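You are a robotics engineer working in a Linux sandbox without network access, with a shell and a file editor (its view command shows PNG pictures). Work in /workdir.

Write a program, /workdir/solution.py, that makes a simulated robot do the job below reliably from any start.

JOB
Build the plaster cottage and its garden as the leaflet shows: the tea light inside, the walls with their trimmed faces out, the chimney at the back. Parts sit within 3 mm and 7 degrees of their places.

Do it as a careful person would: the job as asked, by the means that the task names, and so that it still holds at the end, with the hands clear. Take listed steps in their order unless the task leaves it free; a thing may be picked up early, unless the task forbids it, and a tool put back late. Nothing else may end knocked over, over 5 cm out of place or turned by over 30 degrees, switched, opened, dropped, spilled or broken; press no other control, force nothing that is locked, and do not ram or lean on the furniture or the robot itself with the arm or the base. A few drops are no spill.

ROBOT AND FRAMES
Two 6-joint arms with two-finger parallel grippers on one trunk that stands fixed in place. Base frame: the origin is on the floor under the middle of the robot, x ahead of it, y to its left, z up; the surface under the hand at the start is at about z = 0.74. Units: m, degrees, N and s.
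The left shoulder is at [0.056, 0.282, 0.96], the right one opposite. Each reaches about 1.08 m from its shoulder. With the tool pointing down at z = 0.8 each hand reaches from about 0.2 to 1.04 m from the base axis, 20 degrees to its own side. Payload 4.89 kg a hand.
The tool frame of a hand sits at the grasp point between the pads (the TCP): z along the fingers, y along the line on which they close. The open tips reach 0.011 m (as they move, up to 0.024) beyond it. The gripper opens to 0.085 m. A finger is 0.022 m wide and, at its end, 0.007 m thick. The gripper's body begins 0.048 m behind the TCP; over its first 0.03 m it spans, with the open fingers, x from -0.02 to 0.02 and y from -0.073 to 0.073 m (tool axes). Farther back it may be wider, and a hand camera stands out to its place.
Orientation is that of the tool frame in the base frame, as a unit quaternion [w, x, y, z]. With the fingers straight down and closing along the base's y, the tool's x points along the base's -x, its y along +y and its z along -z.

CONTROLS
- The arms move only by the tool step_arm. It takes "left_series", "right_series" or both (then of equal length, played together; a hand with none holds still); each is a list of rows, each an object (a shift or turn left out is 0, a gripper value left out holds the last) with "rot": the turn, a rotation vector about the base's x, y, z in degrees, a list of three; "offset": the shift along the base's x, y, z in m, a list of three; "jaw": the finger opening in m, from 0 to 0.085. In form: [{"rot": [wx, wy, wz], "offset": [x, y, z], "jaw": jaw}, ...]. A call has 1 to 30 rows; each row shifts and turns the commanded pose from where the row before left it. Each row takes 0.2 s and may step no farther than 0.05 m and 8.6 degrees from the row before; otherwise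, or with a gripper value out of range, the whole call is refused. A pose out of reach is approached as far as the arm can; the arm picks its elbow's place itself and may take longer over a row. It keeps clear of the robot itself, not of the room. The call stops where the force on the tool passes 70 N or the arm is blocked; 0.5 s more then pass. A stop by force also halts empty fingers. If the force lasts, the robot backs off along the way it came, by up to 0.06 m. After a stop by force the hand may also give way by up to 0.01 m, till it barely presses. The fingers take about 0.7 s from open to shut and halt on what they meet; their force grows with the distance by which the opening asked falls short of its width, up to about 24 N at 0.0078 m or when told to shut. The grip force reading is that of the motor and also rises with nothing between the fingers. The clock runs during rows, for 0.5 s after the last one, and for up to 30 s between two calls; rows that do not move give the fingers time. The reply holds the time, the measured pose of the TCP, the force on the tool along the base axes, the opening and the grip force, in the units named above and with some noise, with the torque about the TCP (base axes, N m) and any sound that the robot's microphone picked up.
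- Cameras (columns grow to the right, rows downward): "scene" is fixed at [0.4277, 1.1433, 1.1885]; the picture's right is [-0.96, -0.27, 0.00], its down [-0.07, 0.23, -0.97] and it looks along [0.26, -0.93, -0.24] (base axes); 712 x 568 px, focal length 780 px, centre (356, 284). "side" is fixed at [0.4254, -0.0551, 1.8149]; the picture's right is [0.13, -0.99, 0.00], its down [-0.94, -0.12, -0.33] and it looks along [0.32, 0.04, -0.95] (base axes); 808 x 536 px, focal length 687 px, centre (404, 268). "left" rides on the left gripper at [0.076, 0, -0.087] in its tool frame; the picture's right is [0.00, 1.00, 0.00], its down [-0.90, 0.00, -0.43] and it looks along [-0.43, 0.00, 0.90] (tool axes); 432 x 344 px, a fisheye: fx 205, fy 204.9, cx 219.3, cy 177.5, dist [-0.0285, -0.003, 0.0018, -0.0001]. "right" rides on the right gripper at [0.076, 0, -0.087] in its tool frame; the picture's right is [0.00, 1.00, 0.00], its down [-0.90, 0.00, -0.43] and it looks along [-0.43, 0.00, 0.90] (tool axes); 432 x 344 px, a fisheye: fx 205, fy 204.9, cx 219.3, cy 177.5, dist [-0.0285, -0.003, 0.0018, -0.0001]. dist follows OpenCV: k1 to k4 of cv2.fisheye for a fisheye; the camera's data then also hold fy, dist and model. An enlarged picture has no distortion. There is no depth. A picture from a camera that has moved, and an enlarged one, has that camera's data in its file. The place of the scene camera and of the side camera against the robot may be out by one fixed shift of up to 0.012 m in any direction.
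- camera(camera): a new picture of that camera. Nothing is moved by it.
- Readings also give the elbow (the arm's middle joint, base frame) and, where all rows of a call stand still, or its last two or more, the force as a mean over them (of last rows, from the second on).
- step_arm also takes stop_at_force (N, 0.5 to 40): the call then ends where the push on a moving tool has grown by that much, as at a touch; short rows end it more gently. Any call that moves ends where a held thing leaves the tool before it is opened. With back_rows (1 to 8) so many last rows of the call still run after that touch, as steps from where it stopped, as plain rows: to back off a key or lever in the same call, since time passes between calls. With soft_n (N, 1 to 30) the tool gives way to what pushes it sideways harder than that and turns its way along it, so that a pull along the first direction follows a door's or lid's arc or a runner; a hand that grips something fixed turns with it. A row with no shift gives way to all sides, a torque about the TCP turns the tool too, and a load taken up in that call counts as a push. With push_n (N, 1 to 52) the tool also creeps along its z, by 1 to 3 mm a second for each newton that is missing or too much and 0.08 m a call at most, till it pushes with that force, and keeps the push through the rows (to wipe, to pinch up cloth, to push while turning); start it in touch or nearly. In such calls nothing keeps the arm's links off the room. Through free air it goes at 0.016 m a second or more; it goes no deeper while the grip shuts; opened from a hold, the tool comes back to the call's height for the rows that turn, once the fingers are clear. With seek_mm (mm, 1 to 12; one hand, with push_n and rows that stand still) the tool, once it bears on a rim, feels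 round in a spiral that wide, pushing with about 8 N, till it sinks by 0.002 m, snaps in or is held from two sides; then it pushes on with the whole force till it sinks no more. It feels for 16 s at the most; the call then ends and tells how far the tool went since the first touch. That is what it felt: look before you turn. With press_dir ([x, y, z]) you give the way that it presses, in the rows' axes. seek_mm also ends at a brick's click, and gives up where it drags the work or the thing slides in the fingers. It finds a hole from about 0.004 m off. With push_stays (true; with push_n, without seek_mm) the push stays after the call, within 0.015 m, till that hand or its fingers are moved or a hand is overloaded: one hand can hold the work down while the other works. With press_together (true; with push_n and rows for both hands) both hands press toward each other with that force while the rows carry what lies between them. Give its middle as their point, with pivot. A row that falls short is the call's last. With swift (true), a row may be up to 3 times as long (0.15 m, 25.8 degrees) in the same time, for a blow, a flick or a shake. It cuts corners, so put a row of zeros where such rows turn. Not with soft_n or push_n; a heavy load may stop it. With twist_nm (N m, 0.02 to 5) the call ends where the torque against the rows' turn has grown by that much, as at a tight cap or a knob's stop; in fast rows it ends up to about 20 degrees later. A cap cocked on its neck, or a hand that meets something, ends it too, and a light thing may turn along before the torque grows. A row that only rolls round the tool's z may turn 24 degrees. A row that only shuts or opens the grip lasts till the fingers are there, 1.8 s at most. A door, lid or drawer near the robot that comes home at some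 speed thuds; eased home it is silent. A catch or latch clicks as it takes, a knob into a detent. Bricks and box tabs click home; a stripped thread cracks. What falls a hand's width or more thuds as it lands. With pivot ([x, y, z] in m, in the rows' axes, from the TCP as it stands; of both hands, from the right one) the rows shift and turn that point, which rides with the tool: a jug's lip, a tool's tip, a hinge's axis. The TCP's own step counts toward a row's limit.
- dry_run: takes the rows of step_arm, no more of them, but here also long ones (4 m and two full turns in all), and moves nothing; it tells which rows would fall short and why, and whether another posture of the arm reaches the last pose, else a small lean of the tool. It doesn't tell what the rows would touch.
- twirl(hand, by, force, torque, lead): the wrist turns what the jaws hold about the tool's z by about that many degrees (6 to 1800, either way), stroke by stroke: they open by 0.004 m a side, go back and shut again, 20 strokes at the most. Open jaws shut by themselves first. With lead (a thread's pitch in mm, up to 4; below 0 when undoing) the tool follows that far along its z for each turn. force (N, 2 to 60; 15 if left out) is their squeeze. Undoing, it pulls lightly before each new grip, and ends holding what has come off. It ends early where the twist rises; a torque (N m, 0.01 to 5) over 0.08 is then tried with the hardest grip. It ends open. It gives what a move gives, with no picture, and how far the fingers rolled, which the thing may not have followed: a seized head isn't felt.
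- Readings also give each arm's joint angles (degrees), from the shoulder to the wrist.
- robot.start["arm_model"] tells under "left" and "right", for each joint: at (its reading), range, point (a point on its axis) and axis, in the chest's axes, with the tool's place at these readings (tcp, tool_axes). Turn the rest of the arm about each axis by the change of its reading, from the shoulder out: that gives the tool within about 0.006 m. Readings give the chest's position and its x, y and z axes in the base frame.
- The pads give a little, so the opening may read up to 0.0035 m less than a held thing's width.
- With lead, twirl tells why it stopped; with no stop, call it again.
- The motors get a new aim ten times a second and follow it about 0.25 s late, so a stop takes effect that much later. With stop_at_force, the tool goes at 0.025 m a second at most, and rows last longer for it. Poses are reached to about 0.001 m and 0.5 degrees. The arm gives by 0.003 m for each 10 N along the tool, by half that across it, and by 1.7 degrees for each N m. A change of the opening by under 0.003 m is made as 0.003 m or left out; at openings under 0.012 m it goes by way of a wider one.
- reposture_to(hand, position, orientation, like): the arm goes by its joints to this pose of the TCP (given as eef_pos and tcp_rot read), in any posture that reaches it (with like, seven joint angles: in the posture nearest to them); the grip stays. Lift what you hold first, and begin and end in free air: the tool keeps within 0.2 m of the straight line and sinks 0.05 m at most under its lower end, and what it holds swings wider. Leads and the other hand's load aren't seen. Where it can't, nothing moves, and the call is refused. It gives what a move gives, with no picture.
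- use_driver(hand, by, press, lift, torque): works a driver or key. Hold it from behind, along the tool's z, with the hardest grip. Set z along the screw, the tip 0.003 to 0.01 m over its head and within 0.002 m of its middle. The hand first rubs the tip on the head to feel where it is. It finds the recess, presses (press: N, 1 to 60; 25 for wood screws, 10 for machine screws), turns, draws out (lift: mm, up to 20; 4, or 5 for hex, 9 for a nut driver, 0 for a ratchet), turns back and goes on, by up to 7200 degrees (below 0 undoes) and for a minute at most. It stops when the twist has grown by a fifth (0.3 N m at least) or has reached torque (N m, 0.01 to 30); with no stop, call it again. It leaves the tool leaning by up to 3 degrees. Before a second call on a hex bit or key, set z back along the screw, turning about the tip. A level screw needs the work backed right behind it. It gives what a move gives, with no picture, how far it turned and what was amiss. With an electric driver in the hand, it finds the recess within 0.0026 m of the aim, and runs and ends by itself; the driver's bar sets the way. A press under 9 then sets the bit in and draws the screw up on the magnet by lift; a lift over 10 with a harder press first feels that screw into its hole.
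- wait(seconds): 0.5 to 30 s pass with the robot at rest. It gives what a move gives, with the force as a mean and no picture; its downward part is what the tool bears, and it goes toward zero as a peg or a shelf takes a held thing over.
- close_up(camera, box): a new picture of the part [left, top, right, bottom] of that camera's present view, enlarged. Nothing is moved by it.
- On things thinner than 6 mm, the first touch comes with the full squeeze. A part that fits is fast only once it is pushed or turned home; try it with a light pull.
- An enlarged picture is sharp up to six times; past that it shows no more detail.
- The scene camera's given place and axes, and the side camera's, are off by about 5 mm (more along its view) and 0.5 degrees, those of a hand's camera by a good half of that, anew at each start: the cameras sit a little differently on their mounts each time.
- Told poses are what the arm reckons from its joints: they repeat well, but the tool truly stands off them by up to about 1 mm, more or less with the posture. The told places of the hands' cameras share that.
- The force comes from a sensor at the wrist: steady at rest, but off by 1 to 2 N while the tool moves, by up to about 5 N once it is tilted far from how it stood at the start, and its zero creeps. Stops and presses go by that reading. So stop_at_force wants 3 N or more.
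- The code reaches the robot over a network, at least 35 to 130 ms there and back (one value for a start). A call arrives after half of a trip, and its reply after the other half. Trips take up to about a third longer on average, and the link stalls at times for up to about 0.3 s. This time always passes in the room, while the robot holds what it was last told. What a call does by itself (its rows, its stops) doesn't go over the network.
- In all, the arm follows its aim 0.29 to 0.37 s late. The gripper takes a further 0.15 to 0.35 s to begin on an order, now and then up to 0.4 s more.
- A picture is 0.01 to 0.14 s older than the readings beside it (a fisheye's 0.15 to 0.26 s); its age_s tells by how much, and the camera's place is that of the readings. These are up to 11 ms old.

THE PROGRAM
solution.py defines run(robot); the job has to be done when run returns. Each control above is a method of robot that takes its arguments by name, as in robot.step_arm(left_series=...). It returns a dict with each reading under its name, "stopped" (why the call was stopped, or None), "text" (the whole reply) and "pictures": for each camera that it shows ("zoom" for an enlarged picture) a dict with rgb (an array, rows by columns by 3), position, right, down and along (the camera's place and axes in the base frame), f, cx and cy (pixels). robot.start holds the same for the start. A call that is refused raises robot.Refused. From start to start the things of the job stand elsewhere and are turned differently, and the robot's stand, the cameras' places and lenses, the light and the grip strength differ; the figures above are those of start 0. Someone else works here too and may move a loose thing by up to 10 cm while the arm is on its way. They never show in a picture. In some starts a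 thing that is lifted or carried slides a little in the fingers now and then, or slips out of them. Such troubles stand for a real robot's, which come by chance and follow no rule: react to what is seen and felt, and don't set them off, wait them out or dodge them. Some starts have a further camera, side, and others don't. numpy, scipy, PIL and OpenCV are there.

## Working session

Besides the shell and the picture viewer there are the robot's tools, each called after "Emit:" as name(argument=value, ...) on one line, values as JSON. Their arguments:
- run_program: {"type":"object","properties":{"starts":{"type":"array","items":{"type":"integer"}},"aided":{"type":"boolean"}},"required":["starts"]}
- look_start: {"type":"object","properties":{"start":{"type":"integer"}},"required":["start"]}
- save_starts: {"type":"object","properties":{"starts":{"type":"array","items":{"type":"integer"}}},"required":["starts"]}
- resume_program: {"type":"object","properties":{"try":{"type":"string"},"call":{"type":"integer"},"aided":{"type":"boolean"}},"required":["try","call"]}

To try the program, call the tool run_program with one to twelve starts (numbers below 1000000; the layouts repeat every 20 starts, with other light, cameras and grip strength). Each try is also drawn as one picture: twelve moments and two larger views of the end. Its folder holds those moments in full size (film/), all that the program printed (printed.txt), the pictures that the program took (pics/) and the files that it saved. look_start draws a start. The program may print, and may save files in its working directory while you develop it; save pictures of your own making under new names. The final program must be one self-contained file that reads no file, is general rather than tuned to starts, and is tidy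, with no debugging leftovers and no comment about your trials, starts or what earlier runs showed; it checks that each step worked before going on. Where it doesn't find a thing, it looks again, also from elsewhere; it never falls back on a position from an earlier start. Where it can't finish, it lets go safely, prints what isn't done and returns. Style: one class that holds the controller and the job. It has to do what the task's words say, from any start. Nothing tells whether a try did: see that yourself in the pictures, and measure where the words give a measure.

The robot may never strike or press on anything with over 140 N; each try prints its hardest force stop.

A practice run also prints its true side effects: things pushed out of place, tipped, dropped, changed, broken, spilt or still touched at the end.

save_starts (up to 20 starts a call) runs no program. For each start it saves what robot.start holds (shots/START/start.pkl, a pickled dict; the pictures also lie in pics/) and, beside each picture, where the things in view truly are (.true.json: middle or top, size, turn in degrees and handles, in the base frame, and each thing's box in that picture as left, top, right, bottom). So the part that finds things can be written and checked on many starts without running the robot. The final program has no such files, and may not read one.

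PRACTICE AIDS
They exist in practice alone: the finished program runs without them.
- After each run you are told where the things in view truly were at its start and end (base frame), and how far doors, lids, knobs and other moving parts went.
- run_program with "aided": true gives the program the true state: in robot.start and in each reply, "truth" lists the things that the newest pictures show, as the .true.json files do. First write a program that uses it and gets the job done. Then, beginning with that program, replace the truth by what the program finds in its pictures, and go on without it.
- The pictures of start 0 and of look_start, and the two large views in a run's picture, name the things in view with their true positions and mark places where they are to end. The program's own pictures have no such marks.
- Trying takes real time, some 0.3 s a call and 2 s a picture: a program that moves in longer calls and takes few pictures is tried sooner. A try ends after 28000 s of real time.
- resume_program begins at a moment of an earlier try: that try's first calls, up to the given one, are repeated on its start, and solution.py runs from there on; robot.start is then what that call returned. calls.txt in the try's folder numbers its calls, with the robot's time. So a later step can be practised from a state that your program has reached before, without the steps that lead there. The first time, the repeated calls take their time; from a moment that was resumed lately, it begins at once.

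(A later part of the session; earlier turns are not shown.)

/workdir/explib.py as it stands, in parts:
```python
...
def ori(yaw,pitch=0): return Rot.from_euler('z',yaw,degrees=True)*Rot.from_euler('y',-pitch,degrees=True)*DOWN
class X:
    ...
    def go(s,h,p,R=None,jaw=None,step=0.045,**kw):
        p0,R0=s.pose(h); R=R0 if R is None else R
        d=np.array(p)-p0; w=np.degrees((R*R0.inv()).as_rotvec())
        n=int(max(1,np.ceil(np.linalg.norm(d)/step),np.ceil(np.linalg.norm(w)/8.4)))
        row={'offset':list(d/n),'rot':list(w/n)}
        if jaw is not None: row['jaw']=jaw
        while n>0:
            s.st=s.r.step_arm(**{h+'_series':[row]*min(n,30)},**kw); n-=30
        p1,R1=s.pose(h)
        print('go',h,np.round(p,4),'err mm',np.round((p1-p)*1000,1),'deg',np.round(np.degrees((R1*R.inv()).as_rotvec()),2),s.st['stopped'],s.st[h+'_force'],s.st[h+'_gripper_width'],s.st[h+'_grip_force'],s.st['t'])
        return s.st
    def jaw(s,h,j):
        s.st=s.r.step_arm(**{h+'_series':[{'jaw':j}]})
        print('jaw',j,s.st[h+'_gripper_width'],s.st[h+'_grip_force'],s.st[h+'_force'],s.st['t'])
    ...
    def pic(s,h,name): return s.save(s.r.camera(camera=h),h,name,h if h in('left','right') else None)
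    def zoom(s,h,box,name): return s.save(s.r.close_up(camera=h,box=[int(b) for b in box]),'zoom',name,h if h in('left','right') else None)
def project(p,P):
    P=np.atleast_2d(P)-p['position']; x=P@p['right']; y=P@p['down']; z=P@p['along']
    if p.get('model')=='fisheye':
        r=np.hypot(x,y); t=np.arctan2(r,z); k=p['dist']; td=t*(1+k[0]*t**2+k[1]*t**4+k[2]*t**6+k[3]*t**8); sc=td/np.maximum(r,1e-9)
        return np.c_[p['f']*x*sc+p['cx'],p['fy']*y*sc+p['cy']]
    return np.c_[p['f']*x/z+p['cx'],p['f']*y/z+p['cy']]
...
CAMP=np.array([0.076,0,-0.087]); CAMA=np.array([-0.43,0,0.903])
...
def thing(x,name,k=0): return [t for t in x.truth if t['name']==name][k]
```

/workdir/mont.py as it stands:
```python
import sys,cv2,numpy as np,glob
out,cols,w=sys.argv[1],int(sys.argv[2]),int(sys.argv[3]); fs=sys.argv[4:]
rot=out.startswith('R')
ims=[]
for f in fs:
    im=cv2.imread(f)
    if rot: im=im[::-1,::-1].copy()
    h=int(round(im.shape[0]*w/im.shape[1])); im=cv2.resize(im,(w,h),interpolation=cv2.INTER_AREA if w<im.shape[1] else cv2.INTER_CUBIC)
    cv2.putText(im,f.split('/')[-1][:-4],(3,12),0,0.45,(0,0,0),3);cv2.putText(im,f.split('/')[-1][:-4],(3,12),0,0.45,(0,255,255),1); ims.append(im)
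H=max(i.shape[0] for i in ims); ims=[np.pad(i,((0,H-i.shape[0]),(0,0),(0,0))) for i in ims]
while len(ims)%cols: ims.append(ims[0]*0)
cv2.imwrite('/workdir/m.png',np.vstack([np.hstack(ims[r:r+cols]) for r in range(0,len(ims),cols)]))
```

Emit:
run_program(starts=[0], aided=true)

```text
start 0: the program ran to its end; ended at 339 s after 249 calls; force stops 0; side effects: none; picture: runs/004_start0/film.png
truly, at the start (base frame, m): garden base middle [0.825, -0.091, 0.748], turned -87.0 degrees; door gable middle [0.822, 0.287, 0.797], turned -61.0 degrees; heart gable middle [0.875, 0.188, 0.797], turned -61.0 degrees; window wall middle [0.765, 0.256, 0.776], turned -61.0 degrees; picket fence middle [0.708, 0.224, 0.768], turned -61.0 degrees; window wall middle [0.818, 0.157, 0.776], turned -61.0 degrees; picket fence middle [0.761, 0.126, 0.768], turned -61.0 degrees; cottage roof middle [0.745, -0.31, 0.78], turned -84.0 degrees; chimney middle [0.971, -0.479, 0.754], turned 64.0 degrees; battery tea light middle [0.667, 0.021, 0.758], turned -141.0 degrees; garden tree middle [0.65, -0.17, 0.772], turned 34.0 degrees; garden tree middle [0.671, -0.455, 0.772], turned -132.0 degrees; toadstool middle [0.626, -0.246, 0.758], turned -36.0 degrees; pond frog middle [0.652, -0.059, 0.746], turned 97.0 degrees; panel rack middle [0.792, 0.206, 0.748], turned -61.0 degrees; gift bow cast middle [0.727, 0.471, 0.746], turned -75.0 degrees
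truly, at the end (base frame, m): garden base middle [0.825, -0.091, 0.748], turned -87.0 degrees; door gable middle [0.822, 0.286, 0.797], turned -62.0 degrees; heart gable middle [0.874, 0.187, 0.797], turned -62.0 degrees; window wall middle [0.764, 0.254, 0.776], turned -62.0 degrees; picket fence middle [0.708, 0.224, 0.768], turned -62.0 degrees; window wall middle [0.817, 0.155, 0.776], turned -61.0 degrees; picket fence middle [0.76, 0.125, 0.768], turned -61.0 degrees; cottage roof middle [0.745, -0.31, 0.78], turned -84.0 degrees; chimney middle [0.971, -0.479, 0.754], turned 64.0 degrees; battery tea light middle [0.667, 0.021, 0.758], turned -141.0 degrees; garden tree middle [0.65, -0.17, 0.772], turned 34.0 degrees; garden tree middle [0.671, -0.455, 0.772], turned -132.0 degrees; toadstool middle [0.626, -0.246, 0.758], turned -36.0 degrees; pond frog middle [0.652, -0.059, 0.746], turned 97.0 degrees; panel rack middle [0.791, 0.205, 0.748], turned -62.0 degrees; gift bow cast middle [0.727, 0.471, 0.746], turned -75.0 degrees
eft [0.818 0.157 1.   ] err mm [ 0.1 -0.8  0.8] deg [ 0.    0.   -0.08] None [0.9, -0.6, 0.0] 0.01 23.6 294.6
go left [0.818 0.157 0.805] err mm [ 0.2  0.6 -0.4] deg [-0.06 -0.1  -0.08] None [0.2, -0.1, 0.0] 0.01 23.3 296.3
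go left [0.818 0.157 0.788] err mm [ 0.3 -0.2  1.9] deg [ 0.04 -0.16 -0.08] stopped in row 9 (left hand): the force on the tool changed by as much as was asked; the commanded pose now lies on the row's line, as far along as the tool got [0.5, -0.2, 0.9] 0.01 24.2 299.2
jaw 0.03 0.0296 0.1 [0.1, -0.1, 0.4] 300.6
go left [0.818 0.157 0.95 ] err mm [-1.1  0.1 -0.2] deg [-0.06 -0.1  -0.08] None [0.3, -0.3, -0.1] 0.0296 0.1 302.2
go left [0.708 0.224 0.95 ] err mm [1.4 0.  0.1] deg [ 0.17  0.3  -0.02] None [0.5, -0.4, 0.2] 0.0296 0.0 304.4
go left [0.6919 0.2151 0.8797] err mm [-0.4  0.7 -0.4] deg [-0.06  0.22  0.07] None [0.7, -0.2, 0.8] 0.0296 0.0 308.2
go left [0.708 0.224 0.95 ] err mm [-0.4 -0.3  0.4] deg [-0.22 -0.14 -0.18] None [0.6, 0.1, -0.5] 0.0296 0.1 312.5
go left [0.708 0.224 0.777] err mm [-0.1 -0.8  2.6] deg [-0.12 -0.2  -0.02] None [-2.1, -0.3, 8.8] 0.03 0.7 315.0
jaw 0 0.0081 23.8 [-1.7, -2.7, 9.8] 316.6
go left [0.708 0.224 0.807] err mm [-0.4  0.8 -3.4] deg [-0.06 -0.1  -0.02] None [0.2, -0.8, -0.1] 0.0081 23.3 318.1
go left [0.708 0.224 1.   ] err mm [-0.1 -0.5 -0.3] deg [ 0.33  0.34 -0.02] None [0.8, -0.2, -0.5] 0.0081 23.7 319.8
go left [0.7  0.15 1.  ] err mm [ 0.3 -0.6 -0.2] deg [-0.1   0.13  0.26] None [0.8, 0.2, 0.0] 0.0081 23.6 321.8
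go left [0.7  0.15 1.  ] err mm [ 0.7  0.4 -0.5] deg [-0.32  0.05  0.15] None [0.1, -1.1, -0.8] 0.0081 24.0 325.2
go left [0.7  0.15 1.  ] err mm [-0.1  0.1  0.7] deg [-0.11 -0.01 -0.33] None [0.3, -0.1, -0.1] 0.0081 24.2 327.8
go left [0.7  0.15 1.  ] err mm [ 0.   0.1 -0.6] deg [ 0.    0.   -0.08] None [0.7, -0.2, -0.5] 0.0081 24.2 331.3
go left [0.708 0.224 1.   ] err mm [-0.5  0.3  0. ] deg [0.   0.   0.33] None [0.7, -0.4, -0.4] 0.0081 23.8 332.5
go left [0.708 0.224 0.792] err mm [ 0.  -0.6 -0.3] deg [ 0.12  0.2  -0.18] None [0.6, -0.4, 0.2] 0.0081 24.0 334.2
go left [0.708 0.224 0.775] err mm [ 0.2 -0.5 12.3] deg [ 0.02  0.26 -0.18] stopped in row 5 (left hand): the force on the tool changed by as much as was asked; the commanded pose now lies on the row's line, as far along as the tool got [0.6, -1.1, -0.5] 0.0081 23.9 335.9
jaw 0.03 0.03 0.0 [0.7, -0.8, -0.3] 337.2
go left [0.708 0.224 0.95 ] err mm [-0.1  0.2 -0.2] deg [ 0.2  -0.12 -0.18] None [0.7, 0.1, -0.6] 0.03 0.0 338.8
```

```bash
cd /workdir; d=$(ls -d runs/*|tail -1); tail -64 $d/printed.txt | cut -c1-170
```

```text
go left [0.822 0.287 0.95 ] err mm [ 0.3 -0.3 -1.6] deg [0.02 0.26 0.33] None [0.8, -0.5, 0.3] 0.03 0.1 196.4
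go left [0.8059 0.2781 0.9087] err mm [-0.4  0.   0.2] deg [0.22 0.06 0.07] None [0.3, -0.4, 0.7] 0.03 0.0 199.5
go left [0.822 0.287 0.95 ] err mm [ 0.1  0.2 -0.2] deg [-0.12 -0.2  -0.34] None [0.1, -0.2, 0.0] 0.03 0.1 203.8
go left [0.822 0.287 0.824] err mm [-0.2 -0.4 -0.1] deg [-0.06 -0.1   0.33] None [0.8, -0.4, 0.4] 0.03 0.0 205.9
jaw 0 0.01 23.6 [0.2, -0.5, 0.6] 207.3
go left [0.822 0.287 0.854] err mm [ 0.5  0.  -0.3] deg [-0.12 -0.2  -0.18] None [0.6, 0.5, -0.3] 0.01 24.1 209.0
go left [0.822 0.287 1.   ] err mm [ 0.1 -0.1  0.5] deg [-0.3   0.17  0.33] None [0.8, 0.1, -0.7] 0.01 24.3 210.8
go left [0.7  0.15 1.  ] err mm [-0.4  0.5 -0.3] deg [-0.23  0.03 -0.21] None [0.6, 0.0, -0.6] 0.01 23.9 212.8
go left [0.7  0.15 1.  ] err mm [-0.4  0.3  0.1] deg [-0.21 -0.3  -0.01] None [0.4, -0.1, -0.3] 0.01 24.0 216.1
go left [0.7  0.15 1.  ] err mm [-0.2  0.3 -0.4] deg [ 0.01 -0.11  0.14] None [0.2, -0.7, -0.7] 0.01 23.9 218.7
go left [0.7  0.15 1.  ] err mm [-0.8  0.1  0.1] deg [-0.08  0.31 -0.02] None [0.9, -0.2, -0.6] 0.01 23.9 222.2
go left [0.822 0.287 1.   ] err mm [0.5 0.7 0.1] deg [-0.06 -0.1  -0.08] None [0.7, 0.1, -0.8] 0.01 23.5 223.9
go left [0.822 0.287 0.839] err mm [ 0.5 -0.7 -1.1] deg [-0.06 -0.1  -0.08] None [0.7, -0.1, 0.0] 0.01 23.8 225.5
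go left [0.822 0.287 0.822] err mm [-0.3  0.   2.3] deg [ 0.24 -0.27 -0.08] None [1.3, -0.2, 3.1] 0.01 23.6 227.8
jaw 0.03 0.0296 0.0 [0.4, -0.2, 0.5] 229.2
go left [0.822 0.287 0.95 ] err mm [-0.5  0.4  0.4] deg [0.06 0.1  0.33] None [0.4, 0.1, -0.5] 0.0296 0.1 230.6
go left [0.875 0.188 0.95 ] err mm [-0.4 -0.2 -0.1] deg [-0.24  0.27 -0.34] None [0.3, 0.0, 0.0] 0.0296 0.0 231.9
go left [0.8589 0.1791 0.9087] err mm [ 1.  -0.1  1.1] deg [0.08 0.14 0.43] None [0.6, 0.1, 0.0] 0.0296 0.0 234.9
go left [0.875 0.188 0.95 ] err mm [ 0.1 -0.2 -1.6] deg [-0.16 -0.04 -0.08] None [0.1, -0.5, -0.5] 0.0296 0.0 239.1
go left [0.875 0.188 0.824] err mm [ 0.4 -0.2  0.3] deg [-0.06 -0.1  -0.02] None [0.3, -0.3, 0.4] 0.0296 0.1 241.3
jaw 0 0.01 24.0 [0.4, -0.4, 0.9] 242.6
go left [0.875 0.188 0.854] err mm [ 0.1 -0.2 -0.2] deg [-0.06 -0.1  -0.02] None [0.0, 0.0, -0.6] 0.01 23.9 244.3
go left [0.875 0.188 1.   ] err mm [-0.6  0.3  0.1] deg [ 0.27  0.24 -0.02] None [0.3, 0.0, -0.3] 0.01 23.8 245.8
go left [0.7  0.15 1.  ] err mm [ 0.2 -0.1 -0.3] deg [-0.16 -0.32  0.02] None [0.6, 0.3, -0.7] 0.01 23.9 247.8
go left [0.7  0.15 1.  ] err mm [ 0.7 -0.1  0. ] deg [ 0.07 -0.09  0.06] None [0.5, 0.0, -0.4] 0.01 24.1 251.2
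go left [0.7  0.15 1.  ] err mm [ 0.   0.2 -0.3] deg [ 0.01 -0.11 -0.11] None [0.4, -0.3, -0.9] 0.01 24.3 253.7
go left [0.7  0.15 1.  ] err mm [-0.4  0.3  0.3] deg [0.06 0.1  0.07] None [0.7, -0.6, -0.7] 0.01 24.2 257.2
go left [0.875 0.188 1.   ] err mm [ 0.5 -1.  -0.1] deg [ 0.06  0.1  -0.08] None [0.3, -0.1, -0.3] 0.01 23.9 258.8
go left [0.875 0.188 0.839] err mm [ 0.1  0.3 -0.7] deg [-0.02 -0.26 -0.08] None [0.8, -0.9, -0.7] 0.01 23.4 260.3
go left [0.875 0.188 0.822] err mm [0.4 0.8 2.2] deg [-0.24  0.27 -0.08] stopped in row 9 (left hand): the force on the tool changed by as much as was asked; the commande
jaw 0.03 0.0304 0.0 [0.1, -0.2, 0.6] 264.9
go left [0.875 0.188 0.95 ] err mm [-0.6 -0.1 -0.1] deg [ 0.26 -0.02  0.43] None [0.5, -1.0, -0.2] 0.0304 0.0 266.4
go left [0.818 0.157 0.95 ] err mm [ 0.1 -0.3 -0.1] deg [ 0.26 -0.02 -0.08] None [0.8, -0.6, -0.3] 0.03 0.0 267.5
go left [0.8019 0.1481 0.8877] err mm [-0.2 -0.2 -0.2] deg [-0.22 -0.53  0.18] None [0.1, -0.3, 0.2] 0.0304 0.0 270.4
go left [0.818 0.157 0.95 ] err mm [ 0.1 -0.5 -0.2] deg [ 0.14 -0.22 -0.34] None [0.5, -0.4, -0.3] 0.0304 0.0 274.7
go left [0.818 0.157 0.79 ] err mm [ 0.1  0.7 -0.1] deg [ 0.2  -0.12  0.23] None [0.7, -0.4, 0.2] 0.03 0.0 277.0
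jaw 0 0.01 24.2 [0.4, -0.4, 0.3] 278.6
go left [0.818 0.157 0.82 ] err mm [-0.1  0.1  0.3] deg [-0.35  0.08 -0.34] None [0.5, 0.0, 0.1] 0.01 23.8 280.3
go left [0.818 0.157 1.   ] err mm [ 0.  -0.1 -0.7] deg [ 0.1  -0.06  0.23] None [1.0, 0.0, -0.5] 0.01 23.9 281.8
go left [0.7  0.15 1.  ] err mm [-0.3 -0.3  0.2] deg [-0.11  0.02  0.13] None [0.7, -0.1, 0.0] 0.01 24.3 283.8
go left [0.7  0.15 1.  ] err mm [ 0.1 -0.3  0.2] deg [-0.09 -0.07  0.06] None [0.5, -0.6, -0.3] 0.01 24.0 287.2
go left [0.7  0.15 1.  ] err mm [ 0.1 -0.4  0.3] deg [-0.01  0.11  0.01] None [0.1, 0.0, -0.4] 0.01 23.2 289.7
go left [0.7  0.15 1.  ] err mm [ 0.2 -0.3 -0.3] deg [0.22 0.14 0.07] None [-0.1, -0.1, 0.0] 0.01 23.8 293.2
go left [0.818 0.157 1.   ] err mm [ 0.1 -0.8  0.8] deg [ 0.    0.   -0.08] None [0.9, -0.6, 0.0] 0.01 23.6 294.6
go left [0.818 0.157 0.805] err mm [ 0.2  0.6 -0.4] deg [-0.06 -0.1  -0.08] None [0.2, -0.1, 0.0] 0.01 23.3 296.3
go left [0.818 0.157 0.788] err mm [ 0.3 -0.2  1.9] deg [ 0.04 -0.16 -0.08] stopped in row 9 (left hand): the force on the tool changed by as much as was asked; the comma
jaw 0.03 0.0296 0.1 [0.1, -0.1, 0.4] 300.6
go left [0.818 0.157 0.95 ] err mm [-1.1  0.1 -0.2] deg [-0.06 -0.1  -0.08] None [0.3, -0.3, -0.1] 0.0296 0.1 302.2
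go left [0.708 0.224 0.95 ] err mm [1.4 0.  0.1] deg [ 0.17  0.3  -0.02] None [0.5, -0.4, 0.2] 0.0296 0.0 304.4
go left [0.6919 0.2151 0.8797] err mm [-0.4  0.7 -0.4] deg [-0.06  0.22  0.07] None [0.7, -0.2, 0.8] 0.0296 0.0 308.2
go left [0.708 0.224 0.95 ] err mm [-0.4 -0.3  0.4] deg [-0.22 -0.14 -0.18] None [0.6, 0.1, -0.5] 0.0296 0.1 312.5
go left [0.708 0.224 0.777] err mm [-0.1 -0.8  2.6] deg [-0.12 -0.2  -0.02] None [-2.1, -0.3, 8.8] 0.03 0.7 315.0
jaw 0 0.0081 23.8 [-1.7, -2.7, 9.8] 316.6
go left [0.708 0.224 0.807] err mm [-0.4  0.8 -3.4] deg [-0.06 -0.1  -0.02] None [0.2, -0.8, -0.1] 0.0081 23.3 318.1
go left [0.708 0.224 1.   ] err mm [-0.1 -0.5 -0.3] deg [ 0.33  0.34 -0.02] None [0.8, -0.2, -0.5] 0.0081 23.7 319.8
go left [0.7  0.15 1.  ] err mm [ 0.3 -0.6 -0.2] deg [-0.1   0.13  0.26] None [0.8, 0.2, 0.0] 0.0081 23.6 321.8
go left [0.7  0.15 1.  ] err mm [ 0.7  0.4 -0.5] deg [-0.32  0.05  0.15] None [0.1, -1.1, -0.8] 0.0081 24.0 325.2
go left [0.7  0.15 1.  ] err mm [-0.1  0.1  0.7] deg [-0.11 -0.01 -0.33] None [0.3, -0.1, -0.1] 0.0081 24.2 327.8
go left [0.7  0.15 1.  ] err mm [ 0.   0.1 -0.6] deg [ 0.    0.   -0.08] None [0.7, -0.2, -0.5] 0.0081 24.2 331.3
go left [0.708 0.224 1.   ] err mm [-0.5  0.3  0. ] deg [0.   0.   0.33] None [0.7, -0.4, -0.4] 0.0081 23.8 332.5
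go left [0.708 0.224 0.792] err mm [ 0.  -0.6 -0.3] deg [ 0.12  0.2  -0.18] None [0.6, -0.4, 0.2] 0.0081 24.0 334.2
go left [0.708 0.224 0.775] err mm [ 0.2 -0.5 12.3] deg [ 0.02  0.26 -0.18] stopped in row 5 (left hand): the force on the tool changed by as much as was asked; the comma
jaw 0.03 0.03 0.0 [0.7, -0.8, -0.3] 337.2
go left [0.708 0.224 0.95 ] err mm [-0.1  0.2 -0.2] deg [ 0.2  -0.12 -0.18] None [0.7, 0.1, -0.6] 0.03 0.0 338.8
```

```bash
cd /workdir; python3 mont.py x 4 440 runs/004_start0/t_*.png; cp m.png m1.png;  python3 mont.py x 6 300 runs/004_start0/p_*.png
```

```text
(no output)
```

View /workdir/m1.png

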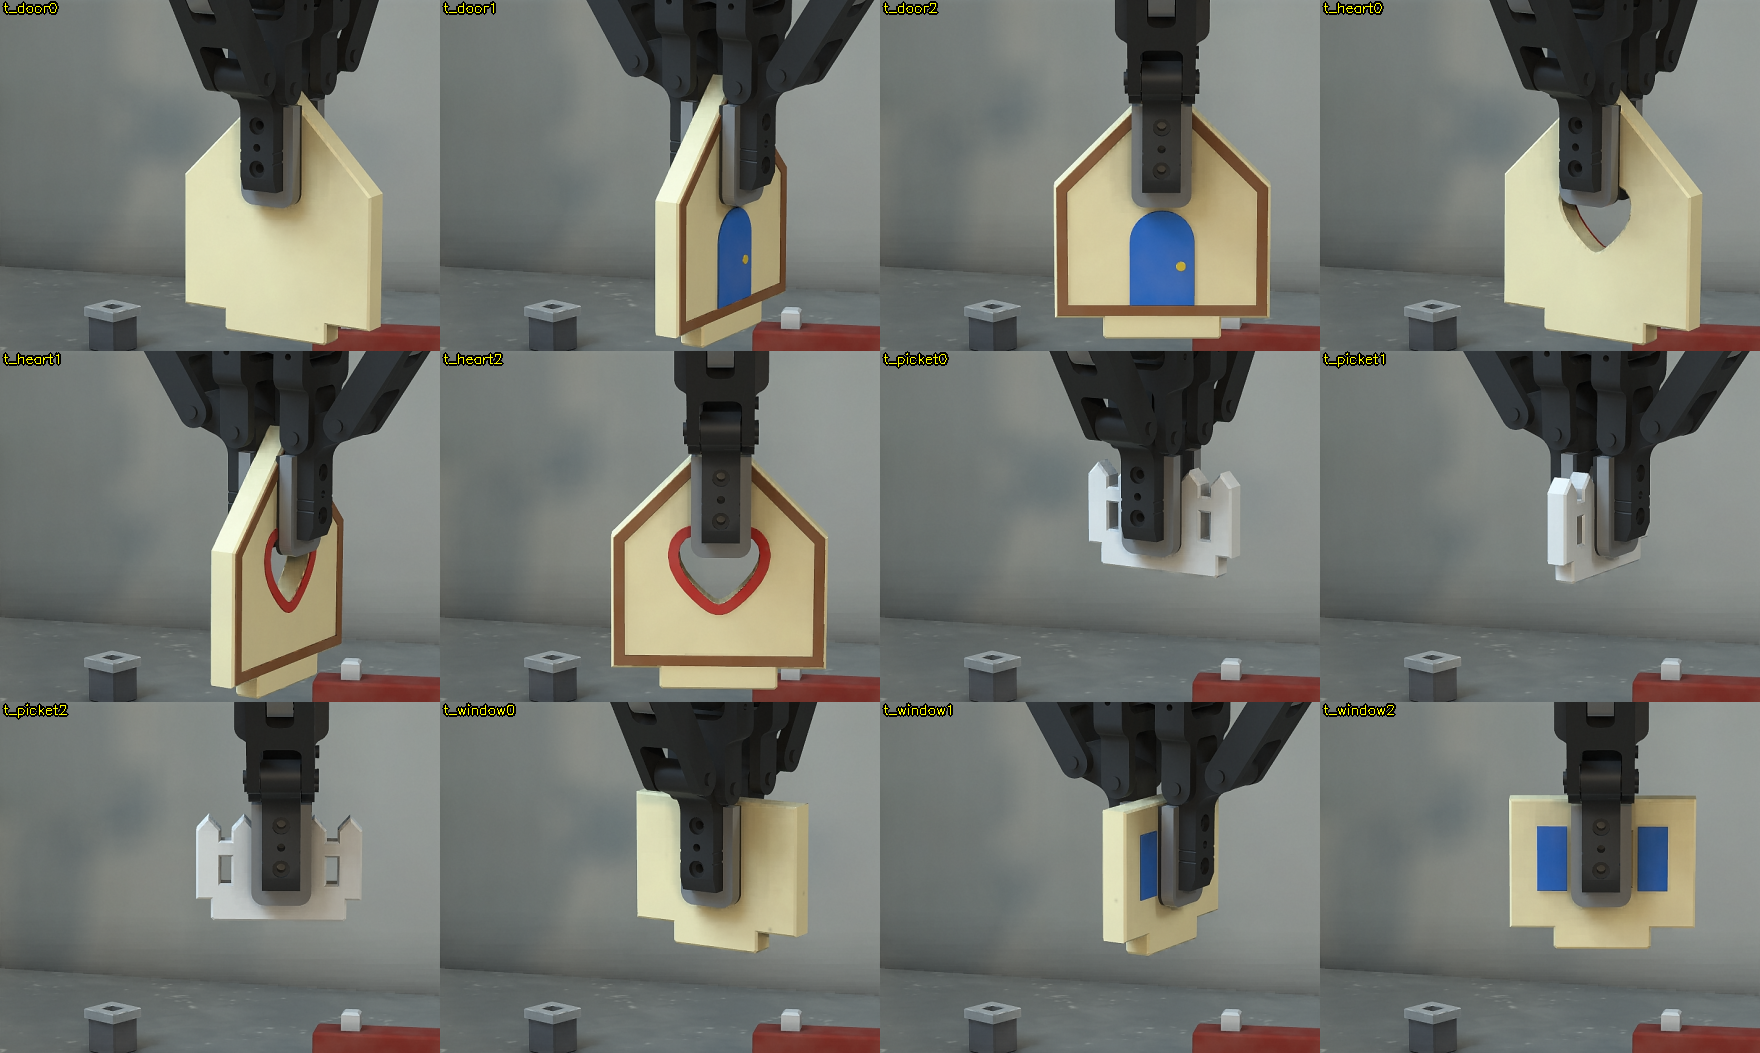

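View /workdir/m.png

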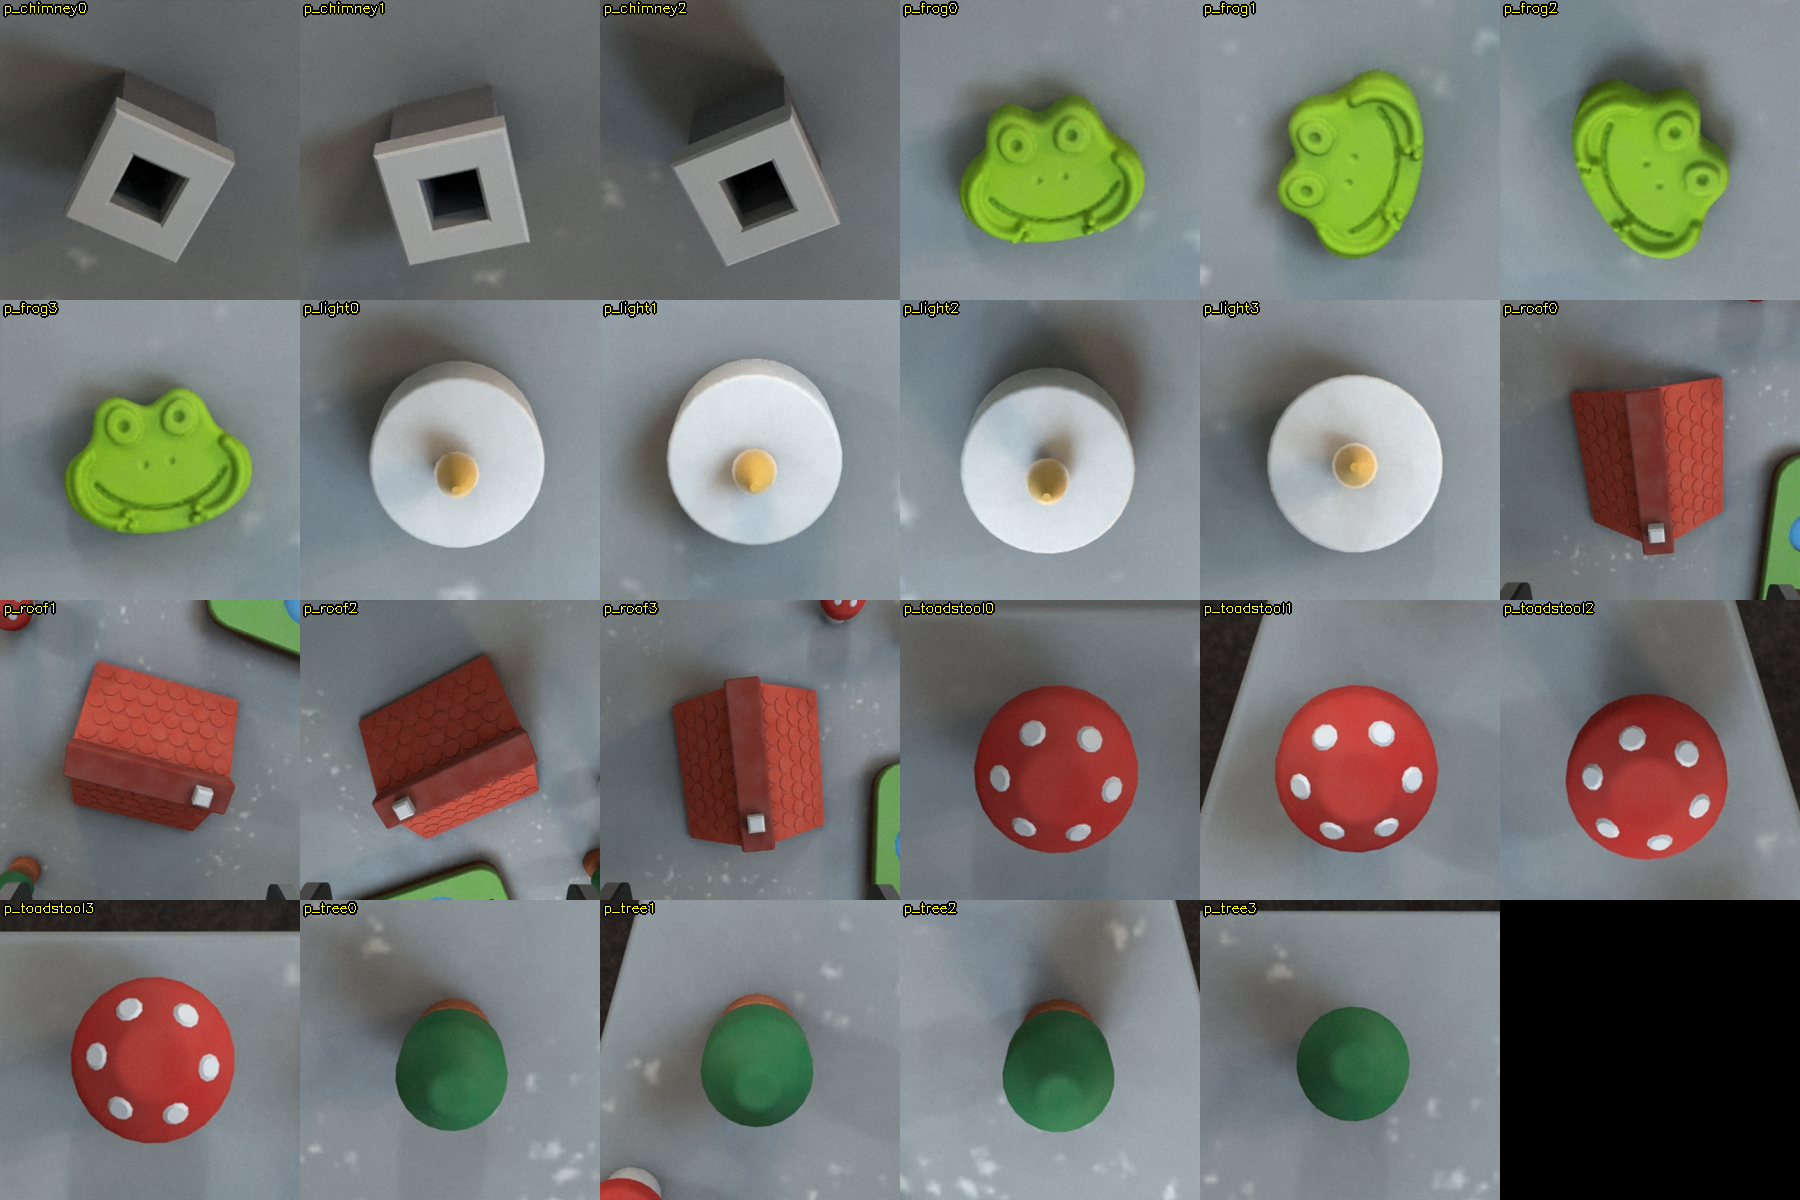

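```bash
cd /workdir; r=runs/004_start0; python3 mont.py x 5 360 $r/h_door1.png $r/h_door2.png $r/h_window2.png $r/h_picket2.png $r/f085.png $r/f040.png $r/s_door.png $r/s_window.png $r/s_picket.png $r/r0.png $r/r1.png $r/r2.png $r/b00.png $r/b09.png $r/b13.png
```

```text
(no output)
```

View /workdir/m.png

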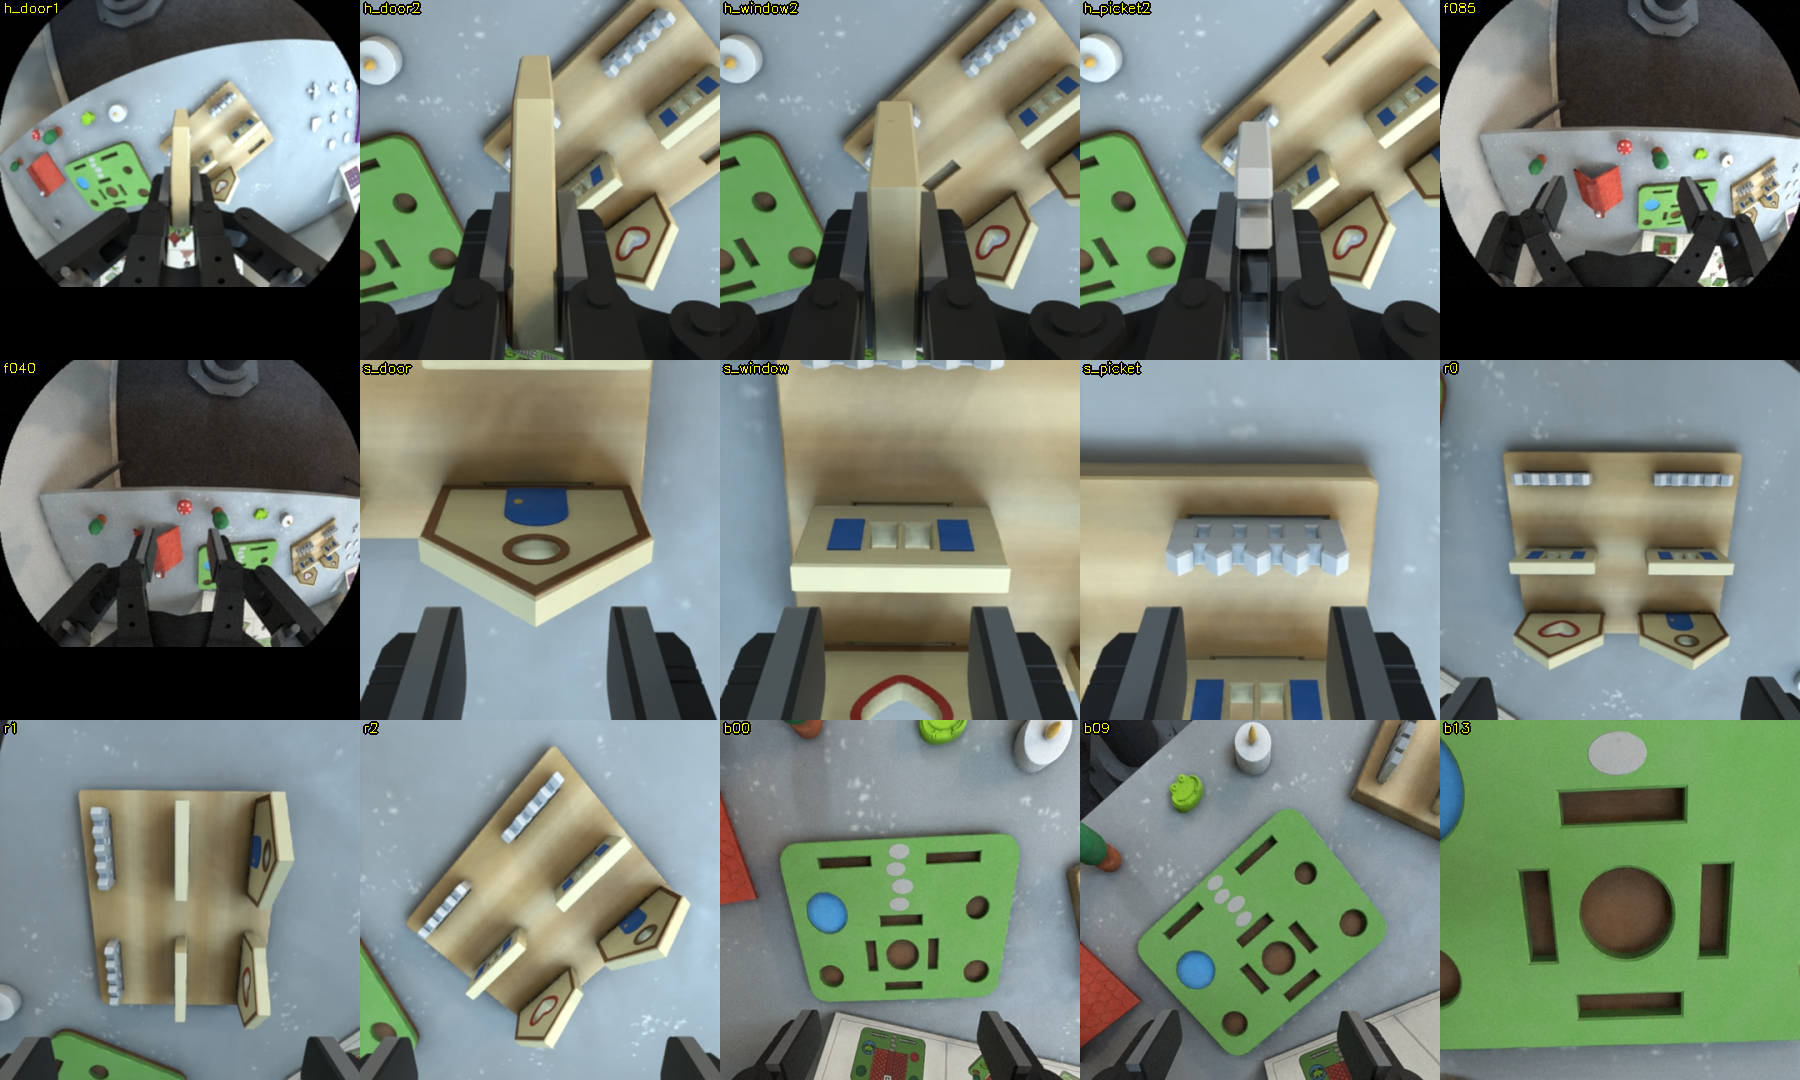

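```bash
cd /workdir; cat > rect.py <<'E'
from explib import *
def load(f): return pickle.load(open(f,'rb'))
def rectify(p,O,U,V,ur,vr,res):
    us=np.arange(ur[0],ur[1],res); vs=np.arange(vr[1],vr[0],-res)
    G=np.array(O)+us[None,:,None]*np.array(U)+vs[:,None,None]*np.array(V)
    uv=project(p,G.reshape(-1,3)).reshape(len(vs),len(us),2).astype(np.float32)-0.5
    return cv2.remap(p['rgb'],uv[...,0],uv[...,1],cv2.INTER_CUBIC),us,vs
def grid(im,us,vs,step=0.01):
    im=im.copy(); res=us[1]-us[0]
    for u in np.arange(np.ceil(us[0]/step)*step,us[-1],step):
        c=int(round((u-us[0])/res)); im[:,c]=im[:,c]*0.6+np.array([100,100,0]); cv2.putText(im,'%d'%round(u*1000),(c+1,10),0,0.35,(255,255,0),1)
    for v in np.arange(np.ceil(vs[-1]/step)*step,vs[0],step):
        r=int(round((vs[0]-v)/res)); im[r]=im[r]*0.6+np.array([100,100,0]); cv2.putText(im,'%d'%round(v*1000),(1,r-1),0,0.35,(255,255,0),1)
    return im
E
python3 - <<'E'
from rect import *
y=np.radians(-87); U=[np.cos(y),np.sin(y),0]; V=[-np.sin(y),np.cos(y),0]
for n in ('b00','b02','b06','b13'):
    p=load(f'runs/004_start0/{n}.pkl')
    im,us,vs=rectify(p,[0.825,-0.091,0.756],U,V,(-.13,.13),(-.1,.1),0.0002)
    f=im.astype(float); g=(f[...,1]-np.maximum(f[...,0],f[...,2]))/(f.sum(2)+10)
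    m=(g>0.06)&(f[...,1]>0.75*np.median(f[...,1][g>0.06]))
    for inv in (m,~m):
        k,lab,st,c=cv2.connectedComponentsWithStats(cv2.morphologyEx(inv.astype(np.uint8),cv2.MORPH_OPEN,np.ones((5,5))))
        for i in range(1,k):
            x0,y0,w,h,a=st[i]
            if 3000<a and w<1250: print(n,'c %.1f %.1f  size %.1f %.1f'%((us[x0]+us[x0+w-1])*500,(vs[y0]+vs[y0+h-1])*500,w*.2,h*.2))
E
python3 - <<'E'
from rect import *
r='runs/004_start0/'
ims=[]
for n,th in (('door',.005),('heart',.005),('window',.005),('picket',.004)):
    p=load(r+f't_{n}2.pkl'); y=np.radians(-166); U=np.array([np.cos(y),np.sin(y),0]); N=np.array([np.sin(y),-np.cos(y),0])
    im,us,vs=rectify(p,np.array([0.7,0.15,1.0])+N*th,U,[0,0,1],(-.055,.055),(-.09,.03),0.00025)
    ims.append(grid(im,us,vs))
cv2.imwrite('m.png',np.hstack(ims)[...,::-1])
E
```

```text
b00 c -1.4 0.8  size 231.8 179.0
b00 c 0.2 68.4  size 46.2 12.6
b00 c -86.6 54.1  size 30.2 30.0
b00 c 85.7 51.1  size 29.6 30.4
b00 c -35.6 29.1  size 12.6 38.4
b00 c -0.5 28.4  size 37.6 38.2
b00 c 34.7 27.9  size 12.4 38.4
b00 c 76.9 -22.9  size 43.2 44.0
b00 c -1.0 -11.6  size 46.2 13.0
b00 c -81.5 -20.4  size 24.8 24.2
b00 c 0.3 -28.8  size 20.0 13.4
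b00 c -4.0 -45.7  size 21.4 14.4
b00 c 1.8 -62.0  size 18.6 12.6
b00 c -54.1 -69.0  size 52.8 10.6
b00 c 50.5 -70.7  size 52.0 10.8
b00 c -2.3 -77.1  size 19.2 12.8
b02 c -2.3 -1.7  size 232.0 178.8
b02 c -0.9 66.5  size 46.8 12.8
b02 c -87.3 51.7  size 30.4 30.0
b02 c 84.9 49.7  size 30.0 30.8
b02 c -36.5 26.9  size 12.8 38.0
b02 c -1.6 26.6  size 38.2 38.2
b02 c 33.5 26.1  size 12.8 38.4
b02 c 75.9 -24.7  size 44.0 44.8
b02 c -2.2 -13.7  size 46.6 12.8
b02 c -82.6 -22.5  size 24.6 24.0
b02 c -1.3 -30.8  size 20.0 13.4
b02 c -5.7 -47.9  size 21.2 14.4
b02 c 0.2 -64.2  size 18.6 12.6
b02 c -55.4 -71.1  size 53.0 10.8
b02 c 49.3 -73.0  size 52.8 11.4
b02 c -4.1 -79.3  size 19.2 12.8
b06 c 1.2 -0.3  size 232.6 178.8
b06 c 1.9 67.6  size 46.0 13.0
b06 c -84.7 52.8  size 30.4 30.6
b06 c 87.8 50.3  size 29.4 31.2
b06 c -33.7 27.8  size 12.4 38.2
b06 c 1.2 27.4  size 37.8 38.6
b06 c 36.4 26.6  size 12.2 38.6
b06 c 78.3 -24.0  size 42.8 43.8
b06 c 0.7 -12.8  size 46.0 12.6
b06 c -79.6 -21.8  size 24.2 24.6
b06 c 2.1 -30.1  size 20.0 13.2
b06 c -2.0 -47.0  size 21.4 14.2
b06 c 3.7 -63.3  size 18.8 12.4
b06 c -52.3 -70.2  size 52.0 10.6
b06 c 51.8 -71.6  size 51.4 11.0
b06 c -0.4 -78.2  size 19.0 12.6
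b13 c 6.4 24.1  size 163.0 132.0
b13 c 0.3 68.6  size 46.4 12.2
b13 c -35.4 29.6  size 13.0 38.6
b13 c 34.9 28.3  size 12.4 39.2
b13 c -0.2 28.5  size 38.2 38.0
b13 c -0.7 -11.4  size 46.4 12.6
b13 c 0.6 -28.7  size 20.2 13.6
```

View /workdir/m.png

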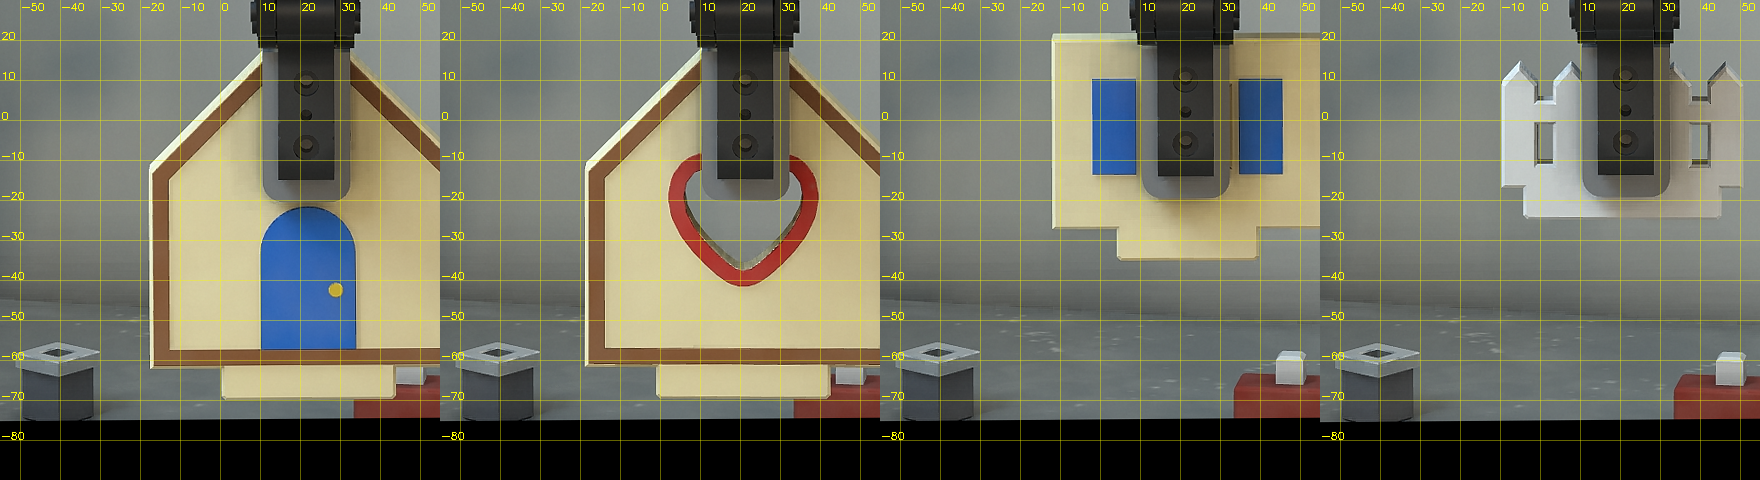

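```bash
cd /workdir; sed -i "s/^        print('go',h/        if s.st['stopped'] or kw or np.linalg.norm(p1-p)>0.002: print('go',h/" explib.py; cat explib.py > solution.py; cat >> solution.py <<'E'
def tip(w): return 0.011+np.sqrt(0.0575**2-(0.037-(0.0854-w)/2)**2)-0.044
def run(robot):
    x=X(robot)
    S=np.array([0.66,-0.1,1.0])
    RL=ori(-90,64.6)
    x.go('left',S-RL.apply(CAMP+CAMA*0.25)+[0,0,-0.01],RL)
    lp=x.pic('left','L0')
    def shot(name,P,size):
        x.st=robot.wait(seconds=0.5)
        u,v=project(lp,P)[0]; r=205*np.arctan(size/2/0.25)
        p=x.zoom('left',[u-r,v-r,u+r,v+r],name); p['rtcp']=x.st['right_eef_pos']; p['rq']=x.st['right_tcp_rot']; p['rjaw']=x.st['right_gripper_width']; pickle.dump(p,open(name+'.pkl','wb'))
    x.go('right',S,ori(90),jaw=0.03); shot('g0',S+[0,0,.07],0.26)
    x.go('right',S,ori(0),jaw=0.03); shot('g1',S+[0,0,.07],0.26)
    for nm,w,h,yaw,size in [('battery tea light',.036,.009,0,.07),('garden tree',.033,.035,0,.09),('toadstool',.032,.019,0,.07),('chimney',.025,.015,-26,.07),('pond frog',.028,.006,97-180,.07),('cottage roof',.02,.060,-84+90,.17)]:
        t=thing(x,nm); c=np.array(t['centre']); n=nm.split()[-1]; R=ori(yaw); z=0.74+h+tip(w)
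        x.go('right',[c[0],c[1],0.9],R,jaw=w+0.022)
        x.go('right',[c[0],c[1],z+0.02],R)
        x.go('right',[c[0],c[1],z],R,step=0.003,stop_at_force=4)
        x.jaw('right',0)
        x.go('right',[c[0],c[1],0.9],R); x.st=robot.wait(seconds=1); print(nm,'weight',x.st['right_force'],x.st['right_torque'])
        x.zoom('right',[140,110,300,270],'k_%s'%n)
        up=np.array([0,0,z-c[2]])
        x.go('right',S+up,ori(0)); shot('v_%s0'%n,S,size)
        x.go('right',S+up,ori(-90)); shot('v_%s1'%n,S,size)
        if n in('roof','chimney','frog'):
            x.go('right',S+up,ori(0))
            Q=Rot.from_euler('x',55,degrees=True)
            x.go('right',S+Q.apply(up),Q*ori(0)); shot('v_%s2'%n,S,size)
            x.go('right',S+up,ori(0))
        x.go('right',[c[0],c[1],0.95],R)
        x.go('right',[c[0],c[1],z+0.01],R)
        x.go('right',[c[0],c[1],z-0.002],R,step=0.002,stop_at_force=4)
        x.jaw('right',w+0.022)
        x.go('right',[c[0],c[1],0.95],R)
    x.go('right',[0.7,-0.4,1.0],ori(-90,30)); x.pic('right','wall0')
    x.go('right',[0.7,-0.4,1.0],ori(0,0))
E
```

```text
(no output)
```

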